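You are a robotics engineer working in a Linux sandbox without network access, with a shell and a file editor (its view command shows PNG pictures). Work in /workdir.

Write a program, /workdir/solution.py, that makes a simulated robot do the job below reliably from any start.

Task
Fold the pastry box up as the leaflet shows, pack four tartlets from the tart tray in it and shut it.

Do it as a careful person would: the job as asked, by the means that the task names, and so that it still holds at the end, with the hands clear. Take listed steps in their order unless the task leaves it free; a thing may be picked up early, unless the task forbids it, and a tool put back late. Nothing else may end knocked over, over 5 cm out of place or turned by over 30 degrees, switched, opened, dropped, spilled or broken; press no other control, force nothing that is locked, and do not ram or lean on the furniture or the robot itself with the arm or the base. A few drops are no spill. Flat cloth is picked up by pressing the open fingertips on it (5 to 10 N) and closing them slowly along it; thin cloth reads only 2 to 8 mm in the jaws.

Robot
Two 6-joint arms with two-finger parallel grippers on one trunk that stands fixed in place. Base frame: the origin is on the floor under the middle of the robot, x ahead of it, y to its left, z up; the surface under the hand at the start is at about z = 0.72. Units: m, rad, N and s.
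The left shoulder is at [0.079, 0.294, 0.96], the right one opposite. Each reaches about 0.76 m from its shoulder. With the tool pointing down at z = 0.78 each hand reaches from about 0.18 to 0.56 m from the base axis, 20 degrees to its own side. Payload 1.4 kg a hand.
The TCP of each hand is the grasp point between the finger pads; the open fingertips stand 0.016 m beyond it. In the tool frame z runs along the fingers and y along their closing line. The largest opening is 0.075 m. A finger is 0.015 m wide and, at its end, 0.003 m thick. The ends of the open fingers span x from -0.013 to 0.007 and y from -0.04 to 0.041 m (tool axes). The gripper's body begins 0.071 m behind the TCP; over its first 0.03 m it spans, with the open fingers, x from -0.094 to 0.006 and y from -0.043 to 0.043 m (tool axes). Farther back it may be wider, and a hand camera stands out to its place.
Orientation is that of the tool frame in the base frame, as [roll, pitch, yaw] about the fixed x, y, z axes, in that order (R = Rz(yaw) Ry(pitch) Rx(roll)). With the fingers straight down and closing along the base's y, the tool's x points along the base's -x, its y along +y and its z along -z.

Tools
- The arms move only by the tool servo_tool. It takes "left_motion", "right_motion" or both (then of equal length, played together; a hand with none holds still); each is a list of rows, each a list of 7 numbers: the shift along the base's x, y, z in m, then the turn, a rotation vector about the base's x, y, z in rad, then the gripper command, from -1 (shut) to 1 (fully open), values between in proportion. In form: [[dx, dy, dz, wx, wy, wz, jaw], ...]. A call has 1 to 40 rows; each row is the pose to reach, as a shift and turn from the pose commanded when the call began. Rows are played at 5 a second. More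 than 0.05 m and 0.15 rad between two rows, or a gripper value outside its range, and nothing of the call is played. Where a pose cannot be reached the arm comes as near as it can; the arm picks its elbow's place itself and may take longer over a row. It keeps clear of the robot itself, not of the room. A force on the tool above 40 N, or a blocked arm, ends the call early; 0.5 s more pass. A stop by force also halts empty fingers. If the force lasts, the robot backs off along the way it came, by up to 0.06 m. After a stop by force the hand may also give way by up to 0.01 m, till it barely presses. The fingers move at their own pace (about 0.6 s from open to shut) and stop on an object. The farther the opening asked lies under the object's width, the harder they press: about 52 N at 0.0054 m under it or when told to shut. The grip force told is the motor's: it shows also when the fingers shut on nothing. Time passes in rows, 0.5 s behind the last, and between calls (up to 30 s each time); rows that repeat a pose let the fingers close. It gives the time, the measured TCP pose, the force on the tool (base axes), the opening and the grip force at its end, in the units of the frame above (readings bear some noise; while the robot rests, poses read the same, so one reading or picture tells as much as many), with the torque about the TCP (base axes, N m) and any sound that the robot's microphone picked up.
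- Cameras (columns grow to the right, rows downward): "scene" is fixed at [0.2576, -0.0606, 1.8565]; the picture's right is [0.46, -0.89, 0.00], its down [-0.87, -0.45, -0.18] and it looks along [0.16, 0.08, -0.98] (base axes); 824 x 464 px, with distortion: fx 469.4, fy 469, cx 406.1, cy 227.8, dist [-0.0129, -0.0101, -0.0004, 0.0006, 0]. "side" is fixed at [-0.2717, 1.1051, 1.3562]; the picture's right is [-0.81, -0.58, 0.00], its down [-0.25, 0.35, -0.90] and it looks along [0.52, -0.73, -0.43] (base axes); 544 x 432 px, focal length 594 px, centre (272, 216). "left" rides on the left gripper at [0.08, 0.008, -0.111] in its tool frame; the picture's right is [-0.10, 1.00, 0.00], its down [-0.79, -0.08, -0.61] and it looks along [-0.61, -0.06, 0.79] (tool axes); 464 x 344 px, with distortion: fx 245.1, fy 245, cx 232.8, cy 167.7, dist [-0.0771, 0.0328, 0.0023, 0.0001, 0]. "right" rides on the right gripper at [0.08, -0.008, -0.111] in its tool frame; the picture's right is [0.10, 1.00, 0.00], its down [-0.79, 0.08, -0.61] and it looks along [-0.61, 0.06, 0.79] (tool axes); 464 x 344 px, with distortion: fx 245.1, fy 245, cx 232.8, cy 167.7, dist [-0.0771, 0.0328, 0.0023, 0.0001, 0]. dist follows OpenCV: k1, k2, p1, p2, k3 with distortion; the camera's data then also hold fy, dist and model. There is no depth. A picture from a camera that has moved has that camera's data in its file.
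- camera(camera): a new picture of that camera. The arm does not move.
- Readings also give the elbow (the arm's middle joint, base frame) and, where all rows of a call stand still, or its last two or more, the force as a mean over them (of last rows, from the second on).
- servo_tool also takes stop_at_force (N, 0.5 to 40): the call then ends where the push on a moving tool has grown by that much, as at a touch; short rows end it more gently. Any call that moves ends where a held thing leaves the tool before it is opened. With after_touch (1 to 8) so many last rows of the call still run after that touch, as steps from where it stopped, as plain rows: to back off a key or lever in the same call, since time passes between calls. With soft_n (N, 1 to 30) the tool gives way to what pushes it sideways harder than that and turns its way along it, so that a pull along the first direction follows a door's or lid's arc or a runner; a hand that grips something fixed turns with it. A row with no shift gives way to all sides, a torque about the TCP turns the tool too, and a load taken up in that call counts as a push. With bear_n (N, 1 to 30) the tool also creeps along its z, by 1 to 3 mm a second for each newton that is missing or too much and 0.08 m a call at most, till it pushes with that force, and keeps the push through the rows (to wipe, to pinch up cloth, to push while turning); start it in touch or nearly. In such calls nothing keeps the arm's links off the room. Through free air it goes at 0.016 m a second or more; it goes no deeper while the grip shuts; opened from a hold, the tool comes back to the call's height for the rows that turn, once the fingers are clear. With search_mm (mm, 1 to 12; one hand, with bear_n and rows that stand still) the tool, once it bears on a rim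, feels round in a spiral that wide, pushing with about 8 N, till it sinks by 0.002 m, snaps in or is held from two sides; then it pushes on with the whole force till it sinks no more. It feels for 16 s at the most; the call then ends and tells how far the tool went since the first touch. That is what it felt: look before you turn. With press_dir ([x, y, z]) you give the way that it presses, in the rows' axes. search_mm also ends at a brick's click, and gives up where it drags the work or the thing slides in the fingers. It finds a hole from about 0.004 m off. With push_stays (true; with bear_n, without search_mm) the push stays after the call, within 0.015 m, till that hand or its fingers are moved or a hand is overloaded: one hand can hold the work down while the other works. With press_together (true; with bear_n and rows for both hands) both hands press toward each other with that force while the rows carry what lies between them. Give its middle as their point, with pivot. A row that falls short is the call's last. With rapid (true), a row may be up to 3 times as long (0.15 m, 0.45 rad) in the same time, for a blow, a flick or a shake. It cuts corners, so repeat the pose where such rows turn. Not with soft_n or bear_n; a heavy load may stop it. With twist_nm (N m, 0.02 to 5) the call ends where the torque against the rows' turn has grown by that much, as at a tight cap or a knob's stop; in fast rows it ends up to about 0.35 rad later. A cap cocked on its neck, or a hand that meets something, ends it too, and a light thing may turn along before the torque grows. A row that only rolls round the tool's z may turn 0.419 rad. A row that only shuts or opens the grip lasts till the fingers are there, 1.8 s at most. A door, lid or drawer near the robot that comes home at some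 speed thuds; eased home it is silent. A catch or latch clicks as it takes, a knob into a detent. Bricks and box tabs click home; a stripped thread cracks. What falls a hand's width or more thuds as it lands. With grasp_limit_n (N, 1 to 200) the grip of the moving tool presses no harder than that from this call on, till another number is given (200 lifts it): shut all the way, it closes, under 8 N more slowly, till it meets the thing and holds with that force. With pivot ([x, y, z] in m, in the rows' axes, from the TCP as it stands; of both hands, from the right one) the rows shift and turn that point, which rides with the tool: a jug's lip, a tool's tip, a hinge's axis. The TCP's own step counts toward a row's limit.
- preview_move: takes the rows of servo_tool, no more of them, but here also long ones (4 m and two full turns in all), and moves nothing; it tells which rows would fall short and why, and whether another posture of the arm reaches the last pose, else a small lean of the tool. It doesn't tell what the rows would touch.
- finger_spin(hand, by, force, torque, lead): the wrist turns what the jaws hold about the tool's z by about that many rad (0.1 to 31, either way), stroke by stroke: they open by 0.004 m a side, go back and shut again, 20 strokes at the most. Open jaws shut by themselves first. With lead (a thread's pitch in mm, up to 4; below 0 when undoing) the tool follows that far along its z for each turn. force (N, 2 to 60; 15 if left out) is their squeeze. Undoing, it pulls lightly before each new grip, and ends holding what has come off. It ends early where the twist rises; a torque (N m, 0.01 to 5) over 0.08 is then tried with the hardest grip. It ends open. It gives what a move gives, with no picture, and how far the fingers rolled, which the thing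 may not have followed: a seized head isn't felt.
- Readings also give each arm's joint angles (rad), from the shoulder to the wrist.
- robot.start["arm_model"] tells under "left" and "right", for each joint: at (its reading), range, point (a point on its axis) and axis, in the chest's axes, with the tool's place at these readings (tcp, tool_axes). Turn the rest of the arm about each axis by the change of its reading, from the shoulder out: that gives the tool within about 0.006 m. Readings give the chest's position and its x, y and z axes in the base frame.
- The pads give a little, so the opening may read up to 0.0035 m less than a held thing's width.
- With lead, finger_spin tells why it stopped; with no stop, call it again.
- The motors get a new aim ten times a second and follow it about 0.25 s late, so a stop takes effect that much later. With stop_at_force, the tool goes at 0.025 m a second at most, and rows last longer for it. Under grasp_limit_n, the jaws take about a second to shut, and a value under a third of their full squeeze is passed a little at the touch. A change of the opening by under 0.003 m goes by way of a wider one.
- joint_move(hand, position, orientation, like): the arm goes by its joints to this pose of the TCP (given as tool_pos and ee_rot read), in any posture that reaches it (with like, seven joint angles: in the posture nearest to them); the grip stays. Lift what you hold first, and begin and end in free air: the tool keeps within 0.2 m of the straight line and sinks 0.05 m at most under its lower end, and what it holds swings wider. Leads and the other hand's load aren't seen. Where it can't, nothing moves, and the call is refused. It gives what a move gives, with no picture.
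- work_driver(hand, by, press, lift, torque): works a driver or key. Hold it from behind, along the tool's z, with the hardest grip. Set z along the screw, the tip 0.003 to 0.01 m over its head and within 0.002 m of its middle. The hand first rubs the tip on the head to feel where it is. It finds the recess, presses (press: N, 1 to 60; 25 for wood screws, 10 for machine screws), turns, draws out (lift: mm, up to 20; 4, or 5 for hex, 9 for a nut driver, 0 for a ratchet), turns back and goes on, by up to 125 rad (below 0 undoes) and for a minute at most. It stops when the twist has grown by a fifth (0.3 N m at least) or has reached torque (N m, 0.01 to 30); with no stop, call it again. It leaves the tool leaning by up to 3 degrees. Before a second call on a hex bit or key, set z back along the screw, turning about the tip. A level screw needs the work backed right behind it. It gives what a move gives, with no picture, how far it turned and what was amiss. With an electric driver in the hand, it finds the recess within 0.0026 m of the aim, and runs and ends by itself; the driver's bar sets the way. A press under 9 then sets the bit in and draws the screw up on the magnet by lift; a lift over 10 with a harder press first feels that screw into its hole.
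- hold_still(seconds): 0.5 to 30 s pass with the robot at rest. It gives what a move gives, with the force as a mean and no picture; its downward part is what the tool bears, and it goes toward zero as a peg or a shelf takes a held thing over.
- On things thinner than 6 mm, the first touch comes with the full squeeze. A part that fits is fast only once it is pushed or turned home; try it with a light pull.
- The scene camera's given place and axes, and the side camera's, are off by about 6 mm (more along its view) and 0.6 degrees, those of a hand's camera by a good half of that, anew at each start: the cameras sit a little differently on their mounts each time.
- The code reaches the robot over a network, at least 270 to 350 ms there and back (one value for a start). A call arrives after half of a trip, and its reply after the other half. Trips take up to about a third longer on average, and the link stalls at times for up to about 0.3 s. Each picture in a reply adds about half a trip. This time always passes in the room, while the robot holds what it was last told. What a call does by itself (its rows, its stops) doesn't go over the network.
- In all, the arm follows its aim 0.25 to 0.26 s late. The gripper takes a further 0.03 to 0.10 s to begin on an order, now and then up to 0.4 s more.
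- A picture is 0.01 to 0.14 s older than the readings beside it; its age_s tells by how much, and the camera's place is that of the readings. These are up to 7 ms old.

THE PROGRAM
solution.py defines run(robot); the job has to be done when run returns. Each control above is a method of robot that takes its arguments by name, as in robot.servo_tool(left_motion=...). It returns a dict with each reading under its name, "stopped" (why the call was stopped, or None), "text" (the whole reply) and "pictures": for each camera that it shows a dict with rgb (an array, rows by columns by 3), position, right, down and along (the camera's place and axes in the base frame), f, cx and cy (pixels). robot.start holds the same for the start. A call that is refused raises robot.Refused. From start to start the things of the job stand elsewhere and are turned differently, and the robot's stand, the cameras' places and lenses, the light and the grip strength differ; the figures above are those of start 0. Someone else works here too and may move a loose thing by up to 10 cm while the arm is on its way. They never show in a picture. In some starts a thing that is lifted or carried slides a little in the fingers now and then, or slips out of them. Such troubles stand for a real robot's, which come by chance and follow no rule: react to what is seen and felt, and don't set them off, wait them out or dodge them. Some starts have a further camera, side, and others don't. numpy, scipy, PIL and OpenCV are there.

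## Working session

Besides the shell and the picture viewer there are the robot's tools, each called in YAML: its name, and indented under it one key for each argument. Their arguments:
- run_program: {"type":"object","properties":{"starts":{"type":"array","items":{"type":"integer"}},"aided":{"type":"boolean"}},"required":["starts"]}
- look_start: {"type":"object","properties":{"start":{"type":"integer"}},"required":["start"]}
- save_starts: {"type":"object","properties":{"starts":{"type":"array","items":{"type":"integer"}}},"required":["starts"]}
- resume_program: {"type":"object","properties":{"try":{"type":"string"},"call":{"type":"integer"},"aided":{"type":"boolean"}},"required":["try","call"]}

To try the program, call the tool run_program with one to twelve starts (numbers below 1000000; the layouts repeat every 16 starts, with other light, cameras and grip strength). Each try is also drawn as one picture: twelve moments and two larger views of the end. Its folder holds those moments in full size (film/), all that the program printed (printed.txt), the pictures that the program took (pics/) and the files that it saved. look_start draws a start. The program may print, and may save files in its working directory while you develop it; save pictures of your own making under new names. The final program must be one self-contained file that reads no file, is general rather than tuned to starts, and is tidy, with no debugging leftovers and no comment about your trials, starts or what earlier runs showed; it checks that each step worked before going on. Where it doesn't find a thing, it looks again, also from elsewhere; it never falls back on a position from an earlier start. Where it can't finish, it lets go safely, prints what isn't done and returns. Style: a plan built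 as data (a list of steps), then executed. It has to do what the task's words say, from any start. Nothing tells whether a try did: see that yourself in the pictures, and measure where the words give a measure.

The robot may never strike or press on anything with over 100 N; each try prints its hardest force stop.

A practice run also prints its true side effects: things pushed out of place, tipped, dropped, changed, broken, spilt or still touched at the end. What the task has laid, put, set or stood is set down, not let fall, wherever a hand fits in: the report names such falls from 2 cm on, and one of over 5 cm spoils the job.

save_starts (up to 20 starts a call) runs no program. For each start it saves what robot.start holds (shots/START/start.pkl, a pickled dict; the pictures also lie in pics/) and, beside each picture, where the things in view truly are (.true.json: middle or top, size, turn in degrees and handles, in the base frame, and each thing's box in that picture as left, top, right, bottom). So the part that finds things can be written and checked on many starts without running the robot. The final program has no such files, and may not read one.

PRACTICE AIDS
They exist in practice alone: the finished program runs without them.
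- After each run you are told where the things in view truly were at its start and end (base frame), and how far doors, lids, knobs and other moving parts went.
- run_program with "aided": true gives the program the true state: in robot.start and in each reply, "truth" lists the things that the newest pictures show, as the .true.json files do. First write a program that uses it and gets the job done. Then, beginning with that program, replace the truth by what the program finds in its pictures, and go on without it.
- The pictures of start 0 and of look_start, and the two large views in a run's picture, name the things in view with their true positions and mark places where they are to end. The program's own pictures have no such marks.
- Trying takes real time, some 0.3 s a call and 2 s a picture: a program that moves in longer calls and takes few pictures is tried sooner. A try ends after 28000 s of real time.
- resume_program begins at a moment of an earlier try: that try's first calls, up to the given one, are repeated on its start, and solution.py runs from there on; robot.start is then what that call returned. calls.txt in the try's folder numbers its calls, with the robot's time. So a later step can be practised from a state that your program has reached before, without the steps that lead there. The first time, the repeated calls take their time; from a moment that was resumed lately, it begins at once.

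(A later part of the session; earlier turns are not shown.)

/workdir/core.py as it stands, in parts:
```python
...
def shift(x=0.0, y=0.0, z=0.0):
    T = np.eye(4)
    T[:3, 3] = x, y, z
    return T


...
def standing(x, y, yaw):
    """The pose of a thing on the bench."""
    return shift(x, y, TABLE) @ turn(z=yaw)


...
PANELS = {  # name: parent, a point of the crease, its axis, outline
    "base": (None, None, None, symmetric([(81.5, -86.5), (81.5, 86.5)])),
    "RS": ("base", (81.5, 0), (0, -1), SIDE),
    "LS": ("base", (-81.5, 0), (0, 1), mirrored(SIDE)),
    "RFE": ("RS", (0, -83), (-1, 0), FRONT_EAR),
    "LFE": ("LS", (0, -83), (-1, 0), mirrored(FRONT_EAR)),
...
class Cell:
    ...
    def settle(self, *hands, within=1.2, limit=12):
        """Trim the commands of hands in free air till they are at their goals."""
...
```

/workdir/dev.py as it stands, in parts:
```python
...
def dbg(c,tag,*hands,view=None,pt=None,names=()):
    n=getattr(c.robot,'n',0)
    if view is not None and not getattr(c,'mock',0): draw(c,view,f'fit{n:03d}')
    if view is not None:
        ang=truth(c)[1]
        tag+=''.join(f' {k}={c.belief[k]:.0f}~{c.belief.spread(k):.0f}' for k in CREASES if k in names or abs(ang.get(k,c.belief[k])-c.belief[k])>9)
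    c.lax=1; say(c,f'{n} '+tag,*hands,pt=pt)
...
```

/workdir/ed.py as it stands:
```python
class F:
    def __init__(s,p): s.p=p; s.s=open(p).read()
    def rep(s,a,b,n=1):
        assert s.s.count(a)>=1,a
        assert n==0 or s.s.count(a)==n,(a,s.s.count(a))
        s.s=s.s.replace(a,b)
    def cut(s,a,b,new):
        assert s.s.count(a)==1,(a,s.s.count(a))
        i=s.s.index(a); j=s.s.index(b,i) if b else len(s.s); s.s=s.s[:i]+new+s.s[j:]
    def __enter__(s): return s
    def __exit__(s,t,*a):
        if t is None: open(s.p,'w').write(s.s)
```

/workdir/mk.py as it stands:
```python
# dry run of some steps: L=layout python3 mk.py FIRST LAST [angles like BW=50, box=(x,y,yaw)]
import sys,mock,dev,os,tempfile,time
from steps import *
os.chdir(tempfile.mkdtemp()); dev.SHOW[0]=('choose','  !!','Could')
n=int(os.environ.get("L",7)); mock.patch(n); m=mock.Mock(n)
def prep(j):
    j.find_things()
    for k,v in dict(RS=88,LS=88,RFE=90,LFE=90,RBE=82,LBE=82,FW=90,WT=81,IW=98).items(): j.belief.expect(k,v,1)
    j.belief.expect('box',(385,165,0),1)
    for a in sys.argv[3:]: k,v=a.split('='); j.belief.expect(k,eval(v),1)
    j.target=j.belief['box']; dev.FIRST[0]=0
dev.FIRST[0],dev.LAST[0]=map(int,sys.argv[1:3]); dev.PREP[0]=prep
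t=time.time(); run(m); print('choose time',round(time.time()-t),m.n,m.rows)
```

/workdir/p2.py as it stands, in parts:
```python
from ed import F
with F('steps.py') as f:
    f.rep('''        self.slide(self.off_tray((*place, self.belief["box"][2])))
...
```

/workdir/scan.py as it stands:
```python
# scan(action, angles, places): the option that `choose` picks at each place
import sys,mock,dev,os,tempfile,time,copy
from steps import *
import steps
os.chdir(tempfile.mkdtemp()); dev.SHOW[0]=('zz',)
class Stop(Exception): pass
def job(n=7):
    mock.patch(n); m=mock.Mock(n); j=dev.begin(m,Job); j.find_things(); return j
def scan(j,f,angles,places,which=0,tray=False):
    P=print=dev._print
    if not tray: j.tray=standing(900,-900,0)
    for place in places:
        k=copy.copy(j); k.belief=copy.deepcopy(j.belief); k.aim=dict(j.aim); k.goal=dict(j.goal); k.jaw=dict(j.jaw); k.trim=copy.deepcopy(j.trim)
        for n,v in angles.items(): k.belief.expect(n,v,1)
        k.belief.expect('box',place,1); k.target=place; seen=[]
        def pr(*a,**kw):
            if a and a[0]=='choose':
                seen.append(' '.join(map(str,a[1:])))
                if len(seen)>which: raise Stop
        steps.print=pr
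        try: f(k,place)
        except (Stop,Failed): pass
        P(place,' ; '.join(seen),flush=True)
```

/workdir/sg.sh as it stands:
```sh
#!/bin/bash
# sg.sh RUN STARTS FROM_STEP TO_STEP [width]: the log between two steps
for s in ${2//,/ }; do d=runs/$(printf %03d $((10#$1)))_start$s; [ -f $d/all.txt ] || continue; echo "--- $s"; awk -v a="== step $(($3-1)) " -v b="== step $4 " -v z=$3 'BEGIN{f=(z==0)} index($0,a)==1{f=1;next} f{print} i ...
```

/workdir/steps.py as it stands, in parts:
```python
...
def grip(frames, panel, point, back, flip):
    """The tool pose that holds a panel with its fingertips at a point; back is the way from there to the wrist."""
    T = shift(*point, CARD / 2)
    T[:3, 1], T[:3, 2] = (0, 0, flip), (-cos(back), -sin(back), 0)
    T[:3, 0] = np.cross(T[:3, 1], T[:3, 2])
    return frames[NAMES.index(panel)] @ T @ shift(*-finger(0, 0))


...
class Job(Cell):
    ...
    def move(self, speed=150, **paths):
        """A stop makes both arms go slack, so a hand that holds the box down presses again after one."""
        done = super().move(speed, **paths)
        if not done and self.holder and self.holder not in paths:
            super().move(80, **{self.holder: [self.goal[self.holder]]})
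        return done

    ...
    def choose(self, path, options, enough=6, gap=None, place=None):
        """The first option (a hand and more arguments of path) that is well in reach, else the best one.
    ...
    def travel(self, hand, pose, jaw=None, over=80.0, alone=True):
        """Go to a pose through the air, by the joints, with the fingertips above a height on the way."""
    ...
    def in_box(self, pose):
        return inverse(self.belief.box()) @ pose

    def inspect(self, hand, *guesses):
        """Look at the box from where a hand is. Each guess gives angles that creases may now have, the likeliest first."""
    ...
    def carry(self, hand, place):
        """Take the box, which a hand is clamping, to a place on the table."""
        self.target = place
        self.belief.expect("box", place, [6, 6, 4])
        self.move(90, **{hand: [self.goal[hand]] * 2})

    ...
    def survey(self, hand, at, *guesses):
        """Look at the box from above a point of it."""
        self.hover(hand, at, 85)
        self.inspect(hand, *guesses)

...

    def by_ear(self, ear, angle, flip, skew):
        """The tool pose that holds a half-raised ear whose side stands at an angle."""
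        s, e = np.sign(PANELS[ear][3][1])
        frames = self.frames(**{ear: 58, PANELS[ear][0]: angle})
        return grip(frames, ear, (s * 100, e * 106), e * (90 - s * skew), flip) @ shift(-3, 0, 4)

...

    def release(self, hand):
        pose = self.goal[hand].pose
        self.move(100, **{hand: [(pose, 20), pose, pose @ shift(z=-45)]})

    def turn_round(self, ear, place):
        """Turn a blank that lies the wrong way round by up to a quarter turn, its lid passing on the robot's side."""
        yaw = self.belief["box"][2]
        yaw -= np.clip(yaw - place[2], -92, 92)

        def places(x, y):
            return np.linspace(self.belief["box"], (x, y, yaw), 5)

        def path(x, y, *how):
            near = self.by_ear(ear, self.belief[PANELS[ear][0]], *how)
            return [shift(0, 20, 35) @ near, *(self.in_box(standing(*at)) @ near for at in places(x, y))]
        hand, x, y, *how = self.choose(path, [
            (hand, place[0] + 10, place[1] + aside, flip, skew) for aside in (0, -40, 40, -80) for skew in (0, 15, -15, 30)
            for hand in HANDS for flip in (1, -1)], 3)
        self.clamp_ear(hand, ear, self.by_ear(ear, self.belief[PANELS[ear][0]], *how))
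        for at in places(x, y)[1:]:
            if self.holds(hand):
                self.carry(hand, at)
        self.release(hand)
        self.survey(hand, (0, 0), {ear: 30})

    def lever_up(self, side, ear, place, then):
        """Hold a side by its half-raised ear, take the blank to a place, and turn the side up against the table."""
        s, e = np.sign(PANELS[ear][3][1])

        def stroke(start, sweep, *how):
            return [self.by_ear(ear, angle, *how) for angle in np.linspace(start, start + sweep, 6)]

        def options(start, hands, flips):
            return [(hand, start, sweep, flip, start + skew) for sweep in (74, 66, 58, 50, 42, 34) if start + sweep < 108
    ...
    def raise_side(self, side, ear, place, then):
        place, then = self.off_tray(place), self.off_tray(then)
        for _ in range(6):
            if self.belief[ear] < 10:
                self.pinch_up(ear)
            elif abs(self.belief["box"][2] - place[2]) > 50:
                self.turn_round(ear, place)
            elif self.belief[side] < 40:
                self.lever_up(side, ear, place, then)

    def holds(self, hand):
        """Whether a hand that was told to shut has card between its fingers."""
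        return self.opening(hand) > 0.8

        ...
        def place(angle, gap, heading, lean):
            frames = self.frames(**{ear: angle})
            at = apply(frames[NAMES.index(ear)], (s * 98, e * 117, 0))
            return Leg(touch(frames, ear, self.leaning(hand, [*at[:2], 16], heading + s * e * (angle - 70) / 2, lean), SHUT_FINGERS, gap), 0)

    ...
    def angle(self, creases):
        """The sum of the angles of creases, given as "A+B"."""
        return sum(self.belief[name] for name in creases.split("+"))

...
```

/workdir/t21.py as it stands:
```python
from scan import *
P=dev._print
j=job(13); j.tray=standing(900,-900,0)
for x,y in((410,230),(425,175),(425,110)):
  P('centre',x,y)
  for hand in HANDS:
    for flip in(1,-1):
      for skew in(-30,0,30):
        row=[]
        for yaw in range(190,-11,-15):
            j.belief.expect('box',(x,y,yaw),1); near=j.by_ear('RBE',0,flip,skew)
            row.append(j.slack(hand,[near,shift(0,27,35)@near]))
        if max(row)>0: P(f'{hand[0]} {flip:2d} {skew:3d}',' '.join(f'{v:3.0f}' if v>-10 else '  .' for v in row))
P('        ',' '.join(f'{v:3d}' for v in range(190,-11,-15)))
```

```bash
cd /workdir && cat > p3.py <<'E'
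from ed import F
with F('steps.py') as f:
    f.cut('    def by_ear(','    def release(','''    def by_ear(self, ear, angle, flip, skew, bent=58):
        """The tool pose that holds an ear, bent up, while its side stands at an angle."""
        s, e = np.sign(PANELS[ear][3][1])
        frames = self.frames(**{ear: bent, PANELS[ear][0]: angle})
        return grip(frames, ear, (s * 100, e * 106), e * (90 - s * skew), flip) @ shift(-3, 0, 4)

    def clamp_ear(self, hand, ear, pose):
        e = np.sign(PANELS[ear][1][1])
        self.travel(hand, shift(0, e * 26, 35) @ pose, 40, over=45)
        self.inspect(hand)
        self.settle(hand)
        self.move(60, **{hand: [shift(0, e * 27, -2) @ pose, (shift(0, e * 6, -3) @ pose, 14), (pose, 0), pose]})
        dbg(self, "clamped", hand)  # DEV

''')
    f.cut('    def turn_round(','    def lever_up(','''    def turn_round(self, ear, place):
        """Turn a blank that lies the wrong way round by about a quarter turn, its lid passing on the robot's side."""
        off = self.belief["box"][2] - place[2]

        def places(turned, aside):
            return np.linspace(self.belief["box"], (place[0] + 10, place[1] + aside, place[2] + off - np.clip(off, -turned, turned)), 5)

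        def held(bent, *how):
            return self.by_ear(ear, self.belief[PANELS[ear][0]], *how, bent)

        def path(turned, aside, *how):
            near = held(np.clip(self.belief[ear] + 34, 58, 82), *how)
            return [shift(0, 26, 35) @ near, near, *(self.in_box(standing(*at)) @ held(82, *how) for at in places(turned, aside))]
        hand, turned, aside, *how = self.choose(path, [
            (hand, turned, aside, flip, skew) for turned in (100, 85, 65) for aside in (0, -40) for skew in (0, 15, -15)
            for hand in HANDS for flip in (1, -1)])
        self.clamp_ear(hand, ear, path(turned, aside, *how)[1])
        if self.holds(hand):
            self.move(60, **{hand: [held(82, *how)]})
            for at in places(turned, aside)[1:]:
                self.carry(hand, at)
            dbg(self, "carried", hand)  # DEV
        self.release(hand)
        self.survey(hand, (0, 0), {ear: 40})

''')
    f.rep('if self.belief[ear] < 10:','if self.belief[ear] < 17:')
E
python3 p3.py; sed -i "s/j.by_ear('RBE',0,flip,skew)/j.by_ear('RBE',0,flip,skew,78)/; s/in(-30,0,30)/in(-15,0,15)/; s/((410,230),(425,175),(425,110))/((425,175),(425,135))/" t21.py; python3 t21.py;  (L=13 python3 mk.py 2 4 RS=0 LS=0 RFE=0 LFE=0 RBE=0 LBE=0 FW=0 WT=0 IW=0 'box=(431,116,188)' 2>&1 | tail -30)
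```

```text
centre 425 175
l  1 -15   9  16  24  29  29  29  29  29  22  -1   .   .   .   .
l  1   0  24  28  18  16  20  27  28  26  12 -10   .   .   .   .
l  1  15  28  12   3   1   5  19  20  24   0   .   .   .   .   .
l -1 -15   .   .   .   .   .   .  -0  26  32  42  47  47  45  24
l -1   0  -5   .   .   .   .   .  14  27  40  42  42  35  13  -7
l -1  15  -0   .   .   .   .  -4  17  29  29  29  29   5   .   .
r  1 -15  -5   9  20  26   9 -10   .   .   .   .   .   .   .   .
r  1   0  22  28  19  17   4   .   .   .   .   .   .   .   .   .
r  1  15  28  12   4   4  -3   .   .   .   .   .   .   .   .   .
r -1 -15   .  -8  15   8   5  -6   .   .   .   .   .   .   .   .
r -1   0   .   0   7  -3  -4   .   .   .   .   .   .   .   .   .
r -1  15   .   6  -1  -5   .   .   .   .   .   .   .   .   .   .
centre 425 135
l  1 -15  -2  10  18  27  29  29  29  29  29   7   .   .   .   .
l  1   0  15  28  18  16  20  27  31  30  21  -1   .   .   .   .
l  1  15  28  12   3   1   5  19  23  26  10   .   .   .   .   .
l -1 -15  -7   .   .   .   .   .   .  17  33  42  47  47  47  25
l -1   0  -1   .   .   .   .   .   3  26  38  42  42  37  15  -7
l -1  15   3   .   .   .   .   .  15  29  29  29  29   7   .   .
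r  1 -15   7  22  29  29  11  -8   .   .   .   .   .   .   .   .
r  1   0  35  28  19  17   6   .   .   .   .   .   .   .   .   .
r  1  15  28  12   4   4  -1   .   .   .   .   .   .   .   .   .
r -1 -15   .   .  12   8   5  10  -9   .   .   .   .   .   .   .
r -1   0   .  -3   7  -3  -4   .   .   .   .   .   .   .   .   .
r -1  15   .   3  -1  -5  -5   .   .   .   .   .   .   .   .   .
         190 175 160 145 130 115 100  85  70  55  40  25  10  -5
choose left left 0 slack 26
choose right 30 80 slack 11
choose right 30 0 slack 12
choose right 30 80 slack 9
choose right 30 40 slack 25
choose left 270 0 slack 11
choose left 100 0 1 0 slack 12
choose left 0 slack 32
choose left 100 0 -1 0 slack 13
choose left 0 slack 32
choose left 0 58 -1 5 slack 4
choose left 31 58 -1 36 slack 7
choose left 0 slack 12
choose time 4 48 410
```

```bash
cd /workdir && NOBOX=1 DROP='RBE|LBE|BW|RW|LW' N=36 ./sg.sh 97 22 13 13 140; NOBOX=1 PAT='half|turned|press|squeez|opened|eased|!!|== step|aim -91 30' DROP='RBE|LBE|BW|RW|LW' N=16 ./sg.sh 97 16,25,17,30 13 13 135
```

```text
--- 22
choose left 125 20 0 -15 1 slack 5
182 see 0.88  RS82 LS79 RFE78 LFE68 FW32 WT1 
184 around | l -0 -121 22 F 1 -2 -1 w29  RS82 LS79 RFE78 LFE68 FW32 WT1 
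185 clamped | l 0 -117 26 F -1 2 2 w2 g59  RS82 LS77 RFE78 LFE68 FW36 WT10 IW4 
186 half | l 0 -122 8 F 0 -3 9 w2 g59  t1 RS82 LS77 RFE78 LFE67 FW8 WT74 IW6 
187 turned | l 1 -118 14 F -2 3 18 w2 g59  t1 RS82 LS77 RFE78 LFE67 FW23 WT93 IW11 
188 held | l 1 -118 14 F -0 2 15 w2 g59  t1 RS82 LS77 RFE78 LFE67 FW22 WT96 IW8 
189 back | l 1 -119 19 F 2 -1 1 w2 g59  RS82 LS77 RFE78 LFE67 FW22 WT73 IW3 
191 see 0.85 FW=22~4 WT=59~10 IW=2~11  RS82 LS77 RFE78 LFE67 FW24 WT55 IW1 
choose left 194 30 -74 slack 20
193 see 0.82  RS82 LS77 RFE78 LFE67 FW24 WT55 IW1 
194 pinned | l -4 40 -4 F 1 -0 23 w0 g45  RS82 LS77 RFE78 LFE67 FW24 WT55 
choose right 180 10 slack 13
196 see 0.74  RS82 LS77 RFE78 LFE67 FW24 WT55 IW1 
198 aim -126 8 has 1 -125 9 | r -0 -102 29 F -1 -1 -0 w62  RS82 LS77 RFE78 LFE67 FW24 WT55 IW1 
201 aim -108 23 has -0 -107 21 | r -1 -84 41 F 0 -0 -3 w62  RS82 LS74 RFE78 LFE70 FW43 WT55 IW1 
205 aim -91 31 has -1 -90 31 | r -2 -66 51 F 0 -5 -0 w62 g3  RS81 LS73 RFE88 LFE93 FW84 WT52 IW1 
207 aim -91 31 has -1 -90 32 | r -2 -73 45 F -0 -3 0 w42  RS82 LS78 RFE95 LFE101 FW87 WT64 IW4 
211 aim -91 31 has -1 -92 32 | r -2 -73 38 F -1 -2 4 w38  RS84 LS82 RFE98 LFE107 FW88 WT75 IW10 
215 aim -91 30 has 0 -88 33 | r -1 -70 33 F 1 0 9 w36  RS89 LS91 RFE102 LFE112 FW91 WT85 IW14 
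216 press 7 has 1 -86 32 | r -0 -68 31 F -1 -2 10 w35 g10  RS89 LS92 RFE90 LFE108 FW91 WT86 IW22 
217 press 9 has 1 -87 31 | r -0 -69 30 F -2 -3 11 w35 g8  RS89 LS92 RFE90 LFE107 FW91 WT86 IW22 
218 press 11 has 1 -87 30 | r 0 -70 29 F -1 1 11 w35 g6  RS89 LS92 RFE90 LFE106 FW91 WT86 IW25 
219 press 13 has -1 -94 5 | r -2 -77 4 F 2 5 9 w34  RS90 LS90 RFE90 LFE90 FW90 WT98 IW51 
220 squeezed | r -1 -82 6 F 2 4 -2 w8 g35  RS89 LS88 RFE90 LFE90 FW90 WT70 IW110 
221 eased | r -1 -83 6 F -1 2 2 w10  RS89 LS88 RFE90 LFE90 FW90 WT70 IW108 
222 opened | r -1 -84 5 F 0 1 2 w13  RS89 LS88 RFE90 LFE90 FW90 WT70 IW107 
223 squeezed | r -1 -82 6 F 0 -0 -2 w8 g59  RS89 LS88 RFE90 LFE90 FW90 WT70 IW110 
224 eased | r -0 -83 7 F 0 2 2 w10  RS89 LS88 RFE90 LFE90 FW90 WT70 IW108 
225 opened | r -0 -84 5 F -1 0 2 w13  RS89 LS88 RFE90 LFE90 FW90 WT70 IW106 
226 squeezed | r -2 -82 6 F -0 0 -3 w8 g29  RS89 LS88 RFE90 LFE90 FW90 WT70 IW110 
227 eased | r -1 -83 5 F 1 0 2 w10  RS88 LS88 RFE90 LFE90 FW90 WT70 IW108 
228 opened | r -1 -84 5 F -1 0 3 w13  RS88 LS88 RFE90 LFE90 FW90 WT70 IW108 
229 squeezed | r -1 -83 6 F 0 2 -2 w8 g59  RS88 LS88 RFE90 LFE90 FW90 WT71 IW110 
230 eased | r -1 -83 6 F 1 1 2 w10 g3  RS88 LS88 RFE90 LFE90 FW90 WT70 IW108 
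231 opened | r -2 -84 5 F 0 2 3 w13  RS88 LS88 RFE90 LFE90 FW90 WT70 IW107 
--- 16
181 half | l -0 -107 30 F -3 -2 24 w2 g52  RS78 LS76 RFE82 LFE81 FW64 WT15 
189 half | l 1 -125 7 F 2 -2 7 w2 g52  t1 RS78 LS76 RFE73 LFE73 FW7 WT76 IW5 
190 turned | l 1 -122 16 F 2 3 13 w2 g52  t1 RS78 LS76 RFE73 LFE73 FW22 WT95 IW10 
220 aim -91 30 has -2 -94 37 | r -3 -75 38 F -1 -2 11 w36  RS85 LS85 RFE111 LFE111 FW92 WT70 IW22 
221 press 7 has -1 -92 38 | r -2 -74 38 F -1 -3 12 w35 g9  RS85 LS85 RFE111 LFE111 FW92 WT69 IW27 
222 press 9 has -1 -92 37 | r -2 -75 36 F -1 -2 14 w35 g7  RS86 LS86 RFE111 LFE111 FW92 WT68 IW31 
223 press 11 has -0 -93 36 | r -1 -75 35 F -0 -0 15 w35 g8  RS87 LS87 RFE111 LFE111 FW92 WT68 IW32 
224 press 13 has -0 -93 35 | r -1 -76 34 F -0 -1 17 w34 g6  RS87 LS87 RFE110 LFE110 FW92 WT67 IW37 
225 press 16 has -4 -100 5 | r -5 -83 4 F 1 3 15 w33  RS90 LS90 RFE89 LFE89 FW88 WT95 IW50 
226 squeezed | r -4 -88 7 F 0 2 -1 w8 g30  RS89 LS88 RFE90 LFE90 FW90 WT71 IW109 
227 eased | r -3 -89 5 F -1 -1 1 w10  RS89 LS88 RFE90 LFE90 FW90 WT78 IW101 
228 opened | r -3 -90 5 F 0 0 3 w14  RS89 LS88 RFE89 LFE89 FW89 WT78 IW100 
229 squeezed | r -3 -88 7 F 0 1 -1 w8 g48  RS89 LS88 RFE90 LFE90 FW90 WT78 IW102 
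230 eased | r -1 -88 6 F 0 2 3 w11  RS89 LS88 RFE90 LFE90 FW89 WT80 IW99 
231 opened | r -2 -90 5 F -1 1 2 w13  RS89 LS88 RFE89 LFE89 FW89 WT80 IW99 
 !! 232 heard: click, click
--- 25
325 half | l -0 -124 4 F 4 -3 6 w2 g56  t1 RS79 LS78 RFE74 LFE69 FW4 WT86 IW-2 
326 turned | l 0 -121 7 F -1 -0 10 w2 g56  t1 RS79 LS78 RFE74 LFE69 FW8 WT112 IW5 
357 aim -91 30 has 0 -94 27 | r -1 -76 28 F -0 -0 7 w35  RS91 LS92 RFE94 LFE102 FW91 WT93 IW15 
358 press 7 has 1 -92 27 | r -0 -75 26 F -2 -4 9 w35 g7  RS90 LS92 RFE90 LFE99 FW90 WT93 IW21 
359 press 9 has 3 -94 14 | r 1 -77 13 F -3 -5 8 w34  RS90 LS91 RFE90 LFE92 FW91 WT98 IW36 
360 press 11 has -1 -94 5 | r -2 -79 5 F -3 -8 2 w28 g6  RS90 LS90 RFE89 LFE89 FW88 WT97 IW51 
361 squeezed | r -2 -87 6 F 0 0 -2 w8 g28  RS89 LS88 RFE90 LFE90 FW90 WT69 IW111 
362 eased | r -1 -88 4 F -0 -2 2 w10 g2  RS89 LS88 RFE90 LFE90 FW90 WT70 IW108 
363 opened | r -1 -88 4 F -1 -3 2 w13  RS89 LS88 RFE90 LFE90 FW90 WT70 IW108 
364 squeezed | r -1 -87 5 F 1 1 -2 w8 g43  RS89 LS88 RFE90 LFE90 FW90 WT70 IW110 
365 eased | r 1 -87 8 F 1 3 4 w11 g7  RS89 LS87 RFE90 LFE90 FW89 WT70 IW106 
366 opened | r -0 -89 4 F -1 -1 2 w14  RS89 LS87 RFE90 LFE89 FW89 WT70 IW106 
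367 squeezed | r -1 -87 5 F 1 0 -2 w8 g21  RS89 LS88 RFE90 LFE90 FW90 WT70 IW110 
368 eased | r -0 -88 4 F 1 2 3 w11  RS89 LS88 RFE89 LFE89 FW89 WT80 IW99 
 !! 369 heard: click, click
369 opened | r -1 -89 4 F 0 -2 2 w14  RS89 LS88 RFE89 LFE89 FW89 WT81 IW98 heard: click, click
--- 17
201 half | l 1 -123 9 F 2 -2 8 w2 g57  t1 RS79 LS79 RFE73 LFE70 FW10 WT77 IW1 
202 turned | l 1 -119 11 F 2 2 12 w2 g57  t1 RS79 LS79 RFE73 LFE70 FW16 WT103 IW6 
230 aim -91 30 has -0 -91 31 | r -2 -73 32 F -3 -4 7 w35  RS83 LS83 RFE102 LFE102 FW92 WT62 IW35 
231 press 7 has -0 -90 33 | r -1 -73 33 F -2 -2 8 w34 g6  RS84 LS84 RFE101 LFE102 FW91 WT65 IW36 
232 press 9 has 0 -91 32 | r -1 -73 31 F 1 2 9 w34 g4  RS84 LS85 RFE101 LFE101 FW91 WT66 IW38 
233 press 11 has 2 -95 1 | r 1 -78 0 F -3 -4 4 w33  RS90 LS90 RFE90 LFE90 FW89 WT98 IW40 
234 squeezed | r -0 -85 3 F 2 5 -3 w8 g56  RS89 LS88 RFE90 LFE90 FW90 WT70 IW111 
235 eased | r 0 -85 5 F 1 3 2 w11 g6  RS88 LS87 RFE90 LFE90 FW90 WT70 IW106 
236 opened | r 0 -86 4 F 1 1 1 w14  RS88 LS87 RFE89 LFE90 FW89 WT70 IW106 
237 squeezed | r -0 -86 4 F -1 -1 -3 w8 g22  RS88 LS88 RFE90 LFE90 FW90 WT70 IW110 
238 eased | r -0 -86 4 F 0 1 1 w10  RS88 LS88 RFE90 LFE90 FW90 WT70 IW108 
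239 opened | r -1 -88 2 F 1 2 1 w13  RS88 LS88 RFE90 LFE90 FW90 WT70 IW108 
240 squeezed | r -2 -86 3 F 1 1 -4 w8 g57  RS88 LS88 RFE90 LFE90 FW90 WT71 IW109 
241 eased | r -1 -86 3 F -0 -2 2 w11 g3  RS88 LS88 RFE90 LFE90 FW90 WT70 IW108 
242 opened | r -1 -87 1 F 1 2 1 w13  RS88 LS88 RFE90 LFE90 FW90 WT70 IW108 
243 squeezed | r -2 -86 2 F -1 -1 1 w9 g29  RS88 LS88 RFE90 LFE90 FW90 WT70 IW110 
--- 30
191 half | l 2 -123 5 F 1 -1 4 w2 g50  t1 RS78 LS80 RFE71 LFE70 FW3 WT77 IW7 
192 turned | l 2 -116 4 F -1 -1 7 w2 g51  t1 RS78 LS80 RFE71 LFE70 FW2 WT115 IW7 
219 aim -91 30 has 0 -92 31 | r -1 -74 32 F -0 -2 8 w35  RS90 LS91 RFE103 LFE110 FW91 WT86 IW14 
220 press 7 has -0 -91 31 | r -1 -73 30 F -1 -2 10 w35 g7  RS90 LS92 RFE93 LFE107 FW91 WT88 IW19 
221 press 9 has -0 -91 31 | r -1 -74 30 F 1 -1 11 w35 g7  RS90 LS92 RFE91 LFE106 FW91 WT88 IW19 
222 press 11 has -0 -92 29 | r -1 -74 28 F 0 -3 12 w35 g4  RS90 LS92 RFE90 LFE104 FW91 WT88 IW22 
 !! 223 stopped in row 2 (right hand): the force on the tool passed its limit at 40 N (the reading
224 press 13 has -0 -96 6 | r -1 -78 5 F 1 1 1 w34 g2  RS90 LS90 RFE89 LFE89 FW88 WT97 IW38 
225 squeezed | r -1 -89 5 F 0 0 -0 w8 g28  RS89 LS88 RFE90 LFE90 FW90 WT70 IW110 
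226 eased | r -0 -90 4 F -0 -0 5 w10 g2  RS89 LS88 RFE90 LFE90 FW90 WT70 IW108 
227 opened | r -0 -91 4 F 0 1 5 w13  RS89 LS88 RFE90 LFE90 FW90 WT70 IW107 
228 squeezed | r -1 -89 5 F 1 0 0 w8 g34  RS89 LS88 RFE90 LFE90 FW90 WT70 IW110 
229 eased | r -0 -90 4 F 1 1 4 w10  RS89 LS88 RFE90 LFE90 FW90 WT70 IW108 
230 opened | r -1 -91 4 F -1 1 4 w14  RS89 LS88 RFE90 LFE90 FW90 WT70 IW108 
231 squeezed | r -2 -89 5 F 1 -0 0 w8 g51  RS89 LS88 RFE90 LFE90 FW90 WT70 IW110 
232 eased | r -0 -90 4 F -1 -0 4 w10 g3  RS89 LS88 RFE90 LFE90 FW90 WT70 IW108 
```

```bash
cd /workdir && for s in 22 17 30; do NOBOX=1 DROP='RBE|LBE|BW|RW|LW|RS|LS|RFE|LFE' ./sg.sh 97 $s 13 13 120 | awk '/^(2[3-9]|3)[0-9]+ |!!|==/' | sed -n '10,46p' | grep -v squeezed; echo; done; NOBOX=1 DROP='RBE|LBE|FW|WT|IW|RS|LS|RFE|LFE' N=36 ./sg.sh 97 16 21 21 170
```

```text
239 eased | r -1 -83 8 F -2 -1 3 w10 g5  FW90 WT70 IW107 
240 opened | r -1 -83 5 F 0 0 0 w13  FW89 WT70 IW105 
242 eased | r -1 -84 6 F 0 1 2 w10  FW90 WT74 IW105 
243 opened | r -1 -85 5 F 0 2 1 w14  FW89 WT75 IW104 
245 see 0.93 RFE=80~3 LFE=68~14 FW=84~3 WT=57~12 IW=108~15  FW89 WT75 IW104 
 !! 245 roll the inner wall over the ears and lock it failed: the tabs did not click
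249 found 0.89 scene 385 178 -14  
251 see 0.94 WT=54~11  FW89 WT75 IW103 
254 see 0.77 FW=88~2 WT=70~15 IW=108~15  FW89 WT75 IW103 
257 see 0.99  FW89 WT75 IW103 
258 pinned | l -2 42 -3 F -0 -1 22 w0 g45  FW89 WT75 IW103 
260 see 0.93  FW89 WT76 IW103 
262 aim -98 31 has -0 -97 32 | r 1 -73 52 F -0 -1 0 w62  FW89 WT76 IW103 
264 aim -90 31 has 2 -90 31 | r 3 -66 51 F -3 -2 1 w62  FW89 WT76 IW103 
267 aim -91 31 has -0 -92 29 | r 1 -68 50 F 0 -0 0 w62  FW89 WT76 IW103 
270 aim -91 31 has 1 -91 31 | r 2 -75 44 F 0 1 -0 w42  FW89 WT77 IW102 
271 aim -91 31 has -2 -112 23 | r -0 -93 29 F -1 0 -0 w37  FW89 WT77 IW101 
272 aim -91 30 has -1 -112 19 | r 0 -94 20 F -0 -3 0 w36  FW89 WT77 IW101 
273 press 7 has -2 -94 6 | r -0 -79 5 F -0 -3 1 w29  FW89 WT78 IW101 
275 eased | r 1 -82 5 F 1 1 2 w10  FW89 WT78 IW100 
276 opened | r 1 -83 5 F -1 -0 2 w13  FW89 WT78 IW100 
278 eased | r 2 -82 5 F 1 2 1 w10  FW89 WT79 IW100 
279 opened | r 1 -83 5 F -1 -0 2 w13  FW89 WT79 IW100 
281 eased | r 1 -82 5 F 0 1 1 w10  FW89 WT80 IW99 
282 opened | r 1 -83 5 F -0 1 2 w13  FW89 WT80 IW99 
284 eased | r 1 -82 5 F -0 1 1 w10  FW89 WT80 IW99 
285 opened | r 1 -83 5 F -1 0 2 w13  FW89 WT80 IW99 
 !! 287 heard: click, click
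287 eased | r 1 -82 6 F 0 1 1 w10  FW89 WT81 IW99 heard: click, click
289 see 0.98 RS=88~15 LS=87~3 RFE=89~15 LFE=89~15 FW=89~3 WT=65~11 IW=97~15  FW89 WT80 IW98 
== step 13 roll_front [] call 290 t727  FW89 WT80 IW98 

239 opened | r -1 -88 2 F 1 2 1 w13  FW90 WT70 IW108 
241 eased | r -1 -86 3 F -0 -2 2 w11 g3  FW90 WT70 IW108 
242 opened | r -1 -87 1 F 1 2 1 w13  FW90 WT70 IW108 
244 eased | r -1 -87 2 F 0 2 2 w10  FW89 WT78 IW101 
245 opened | r -2 -88 1 F -1 -1 1 w13  FW89 WT78 IW100 
 !! 246 heard: click, click
248 see 0.97 RS=95~5 LS=88~15 RFE=89~15 LFE=89~15 FW=83~5 WT=64~12 IW=98~15  FW89 WT80 IW99 
== step 13 roll_front [] call 249 t571  FW89 WT80 IW99 

== step 13 roll_front [] call 238 t568  FW89 WT83 IW96 

--- 16
choose right 180 38 15 slack 8
432 see 0.99  TUCK59 
436 propped | r -3 -94 1 F 0 -1 15 w0 g40  TUCK59 
choose left 180 10 slack 10
438 see 0.68  LW88 TUCK59 
440 pushed | l 1 19 66 F 1 0 2 w0 g36 | r -2 -93 1 F -1 -2 16 w0 g40  BW91 LID70 RW88 LW88 TUCK59 
choose right 180 20 slack 5
443 see 0.99 RBE=80~1 LID=70~1  BW91 LID70 RW88 LW88 TUCK59 
447 forked | l 0 20 65 F 1 1 2 w0 g36 | r -1 -59 66 F -0 0 0 w74  BW90 LID76 RW88 LW88 TUCK59 
choose left 90 -26 0 slack 8
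450 see 0.66 RBE=80~1  BW90 LID76 TUCK59 
455 propped | l -0 97 2 F -2 7 23 w69  BW91 LID75 TUCK60 
456 see 0.90 RBE=80~1 LID=75~1  BW91 LID75 TUCK60 
457 touch -91 63 for -90 61 | r -2 -53 67 F -2 -3 2 w74  BW90 LID74 TUCK68 
458 raw -83 52  BW90 LID76 TUCK87 
458 aim -82 57 has -83 52 left 1 -3 -0 | r -2 -46 60 F 2 -0 -0 w74  BW90 LID76 TUCK87 
459 raw -74 51  BW90 LID75 LW88 TUCK102 
462 aim -74 54 has -73 54 left 1 -3 -0 | r -2 -36 62 F 2 1 0 w74  BW90 LID73 LW88 TUCK103 
463 raw -65 77  BW90 LID66 RW88 LW88 TUCK115 
 !! reach right hand out of reach, approached as far as the arm can: row 1 (row 1: the arm would meet the other arm; short by 0.005 m and 0.035 rad)
467 aim -76 69 has -65 74 left 1 -4 -0 | r -2 -27 73 F -1 -8 20 w74  BW90 LID67 RW88 LW88 TUCK116 
468 raw -66 59  BW90 LID73 RW88 LW88 TUCK116 
468 aim -71 61 has -66 59 left 1 -4 -0 | r -2 -28 63 F -1 -13 13 w74  BW90 LID73 RW88 LW88 TUCK116 
469 raw -68 36  BW90 LID82 LW88 TUCK116 
473 aim -73 37 has -69 39 left 1 -4 -0 | r -2 -32 47 F -4 -14 10 w74  BW90 LID81 LW88 TUCK116 
474 raw -71 32  BW90 LID83 TUCK116 
474 aim -83 38 has -71 32 left 1 -4 -0 | r -1 -35 41 F -1 -4 9 w74  BW90 LID83 TUCK116 
475 raw -69 65  BW90 LID71 RW88 LW88 TUCK116 
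478 aim -85 49 has -67 75 left 1 -4 -0 | r -1 -29 73 F -5 -10 24 w74  BW90 LID67 RW88 LW88 TUCK116 
479 raw -66 77  BW90 LID66 RW88 LW88 TUCK116 
482 aim -88 45 has -66 76 left 1 -4 -0 | r -1 -28 74 F -5 -9 24 w74  BW90 LID66 RW88 LW88 TUCK116 
choose right 20 slack 17
486 short 6 0 38 2 2 -0 q 57 44 73 42 87 -2 want 55 43 66 49 90 -3 | r -5 -60 112 F -2 -2 -1 w74  LID69 RW88 LW88 TUCK69 
488 see 0.95 BW=77~3 LID=62~3 TUCK=56~3  LID65 RW88 LW88 TUCK69 
 !! 488 shut the lid failed: the fold did not stay
490 found 0.69 scene 338 168 -90 TUCK=56~3  LID48 LW88 TUCK69 
```

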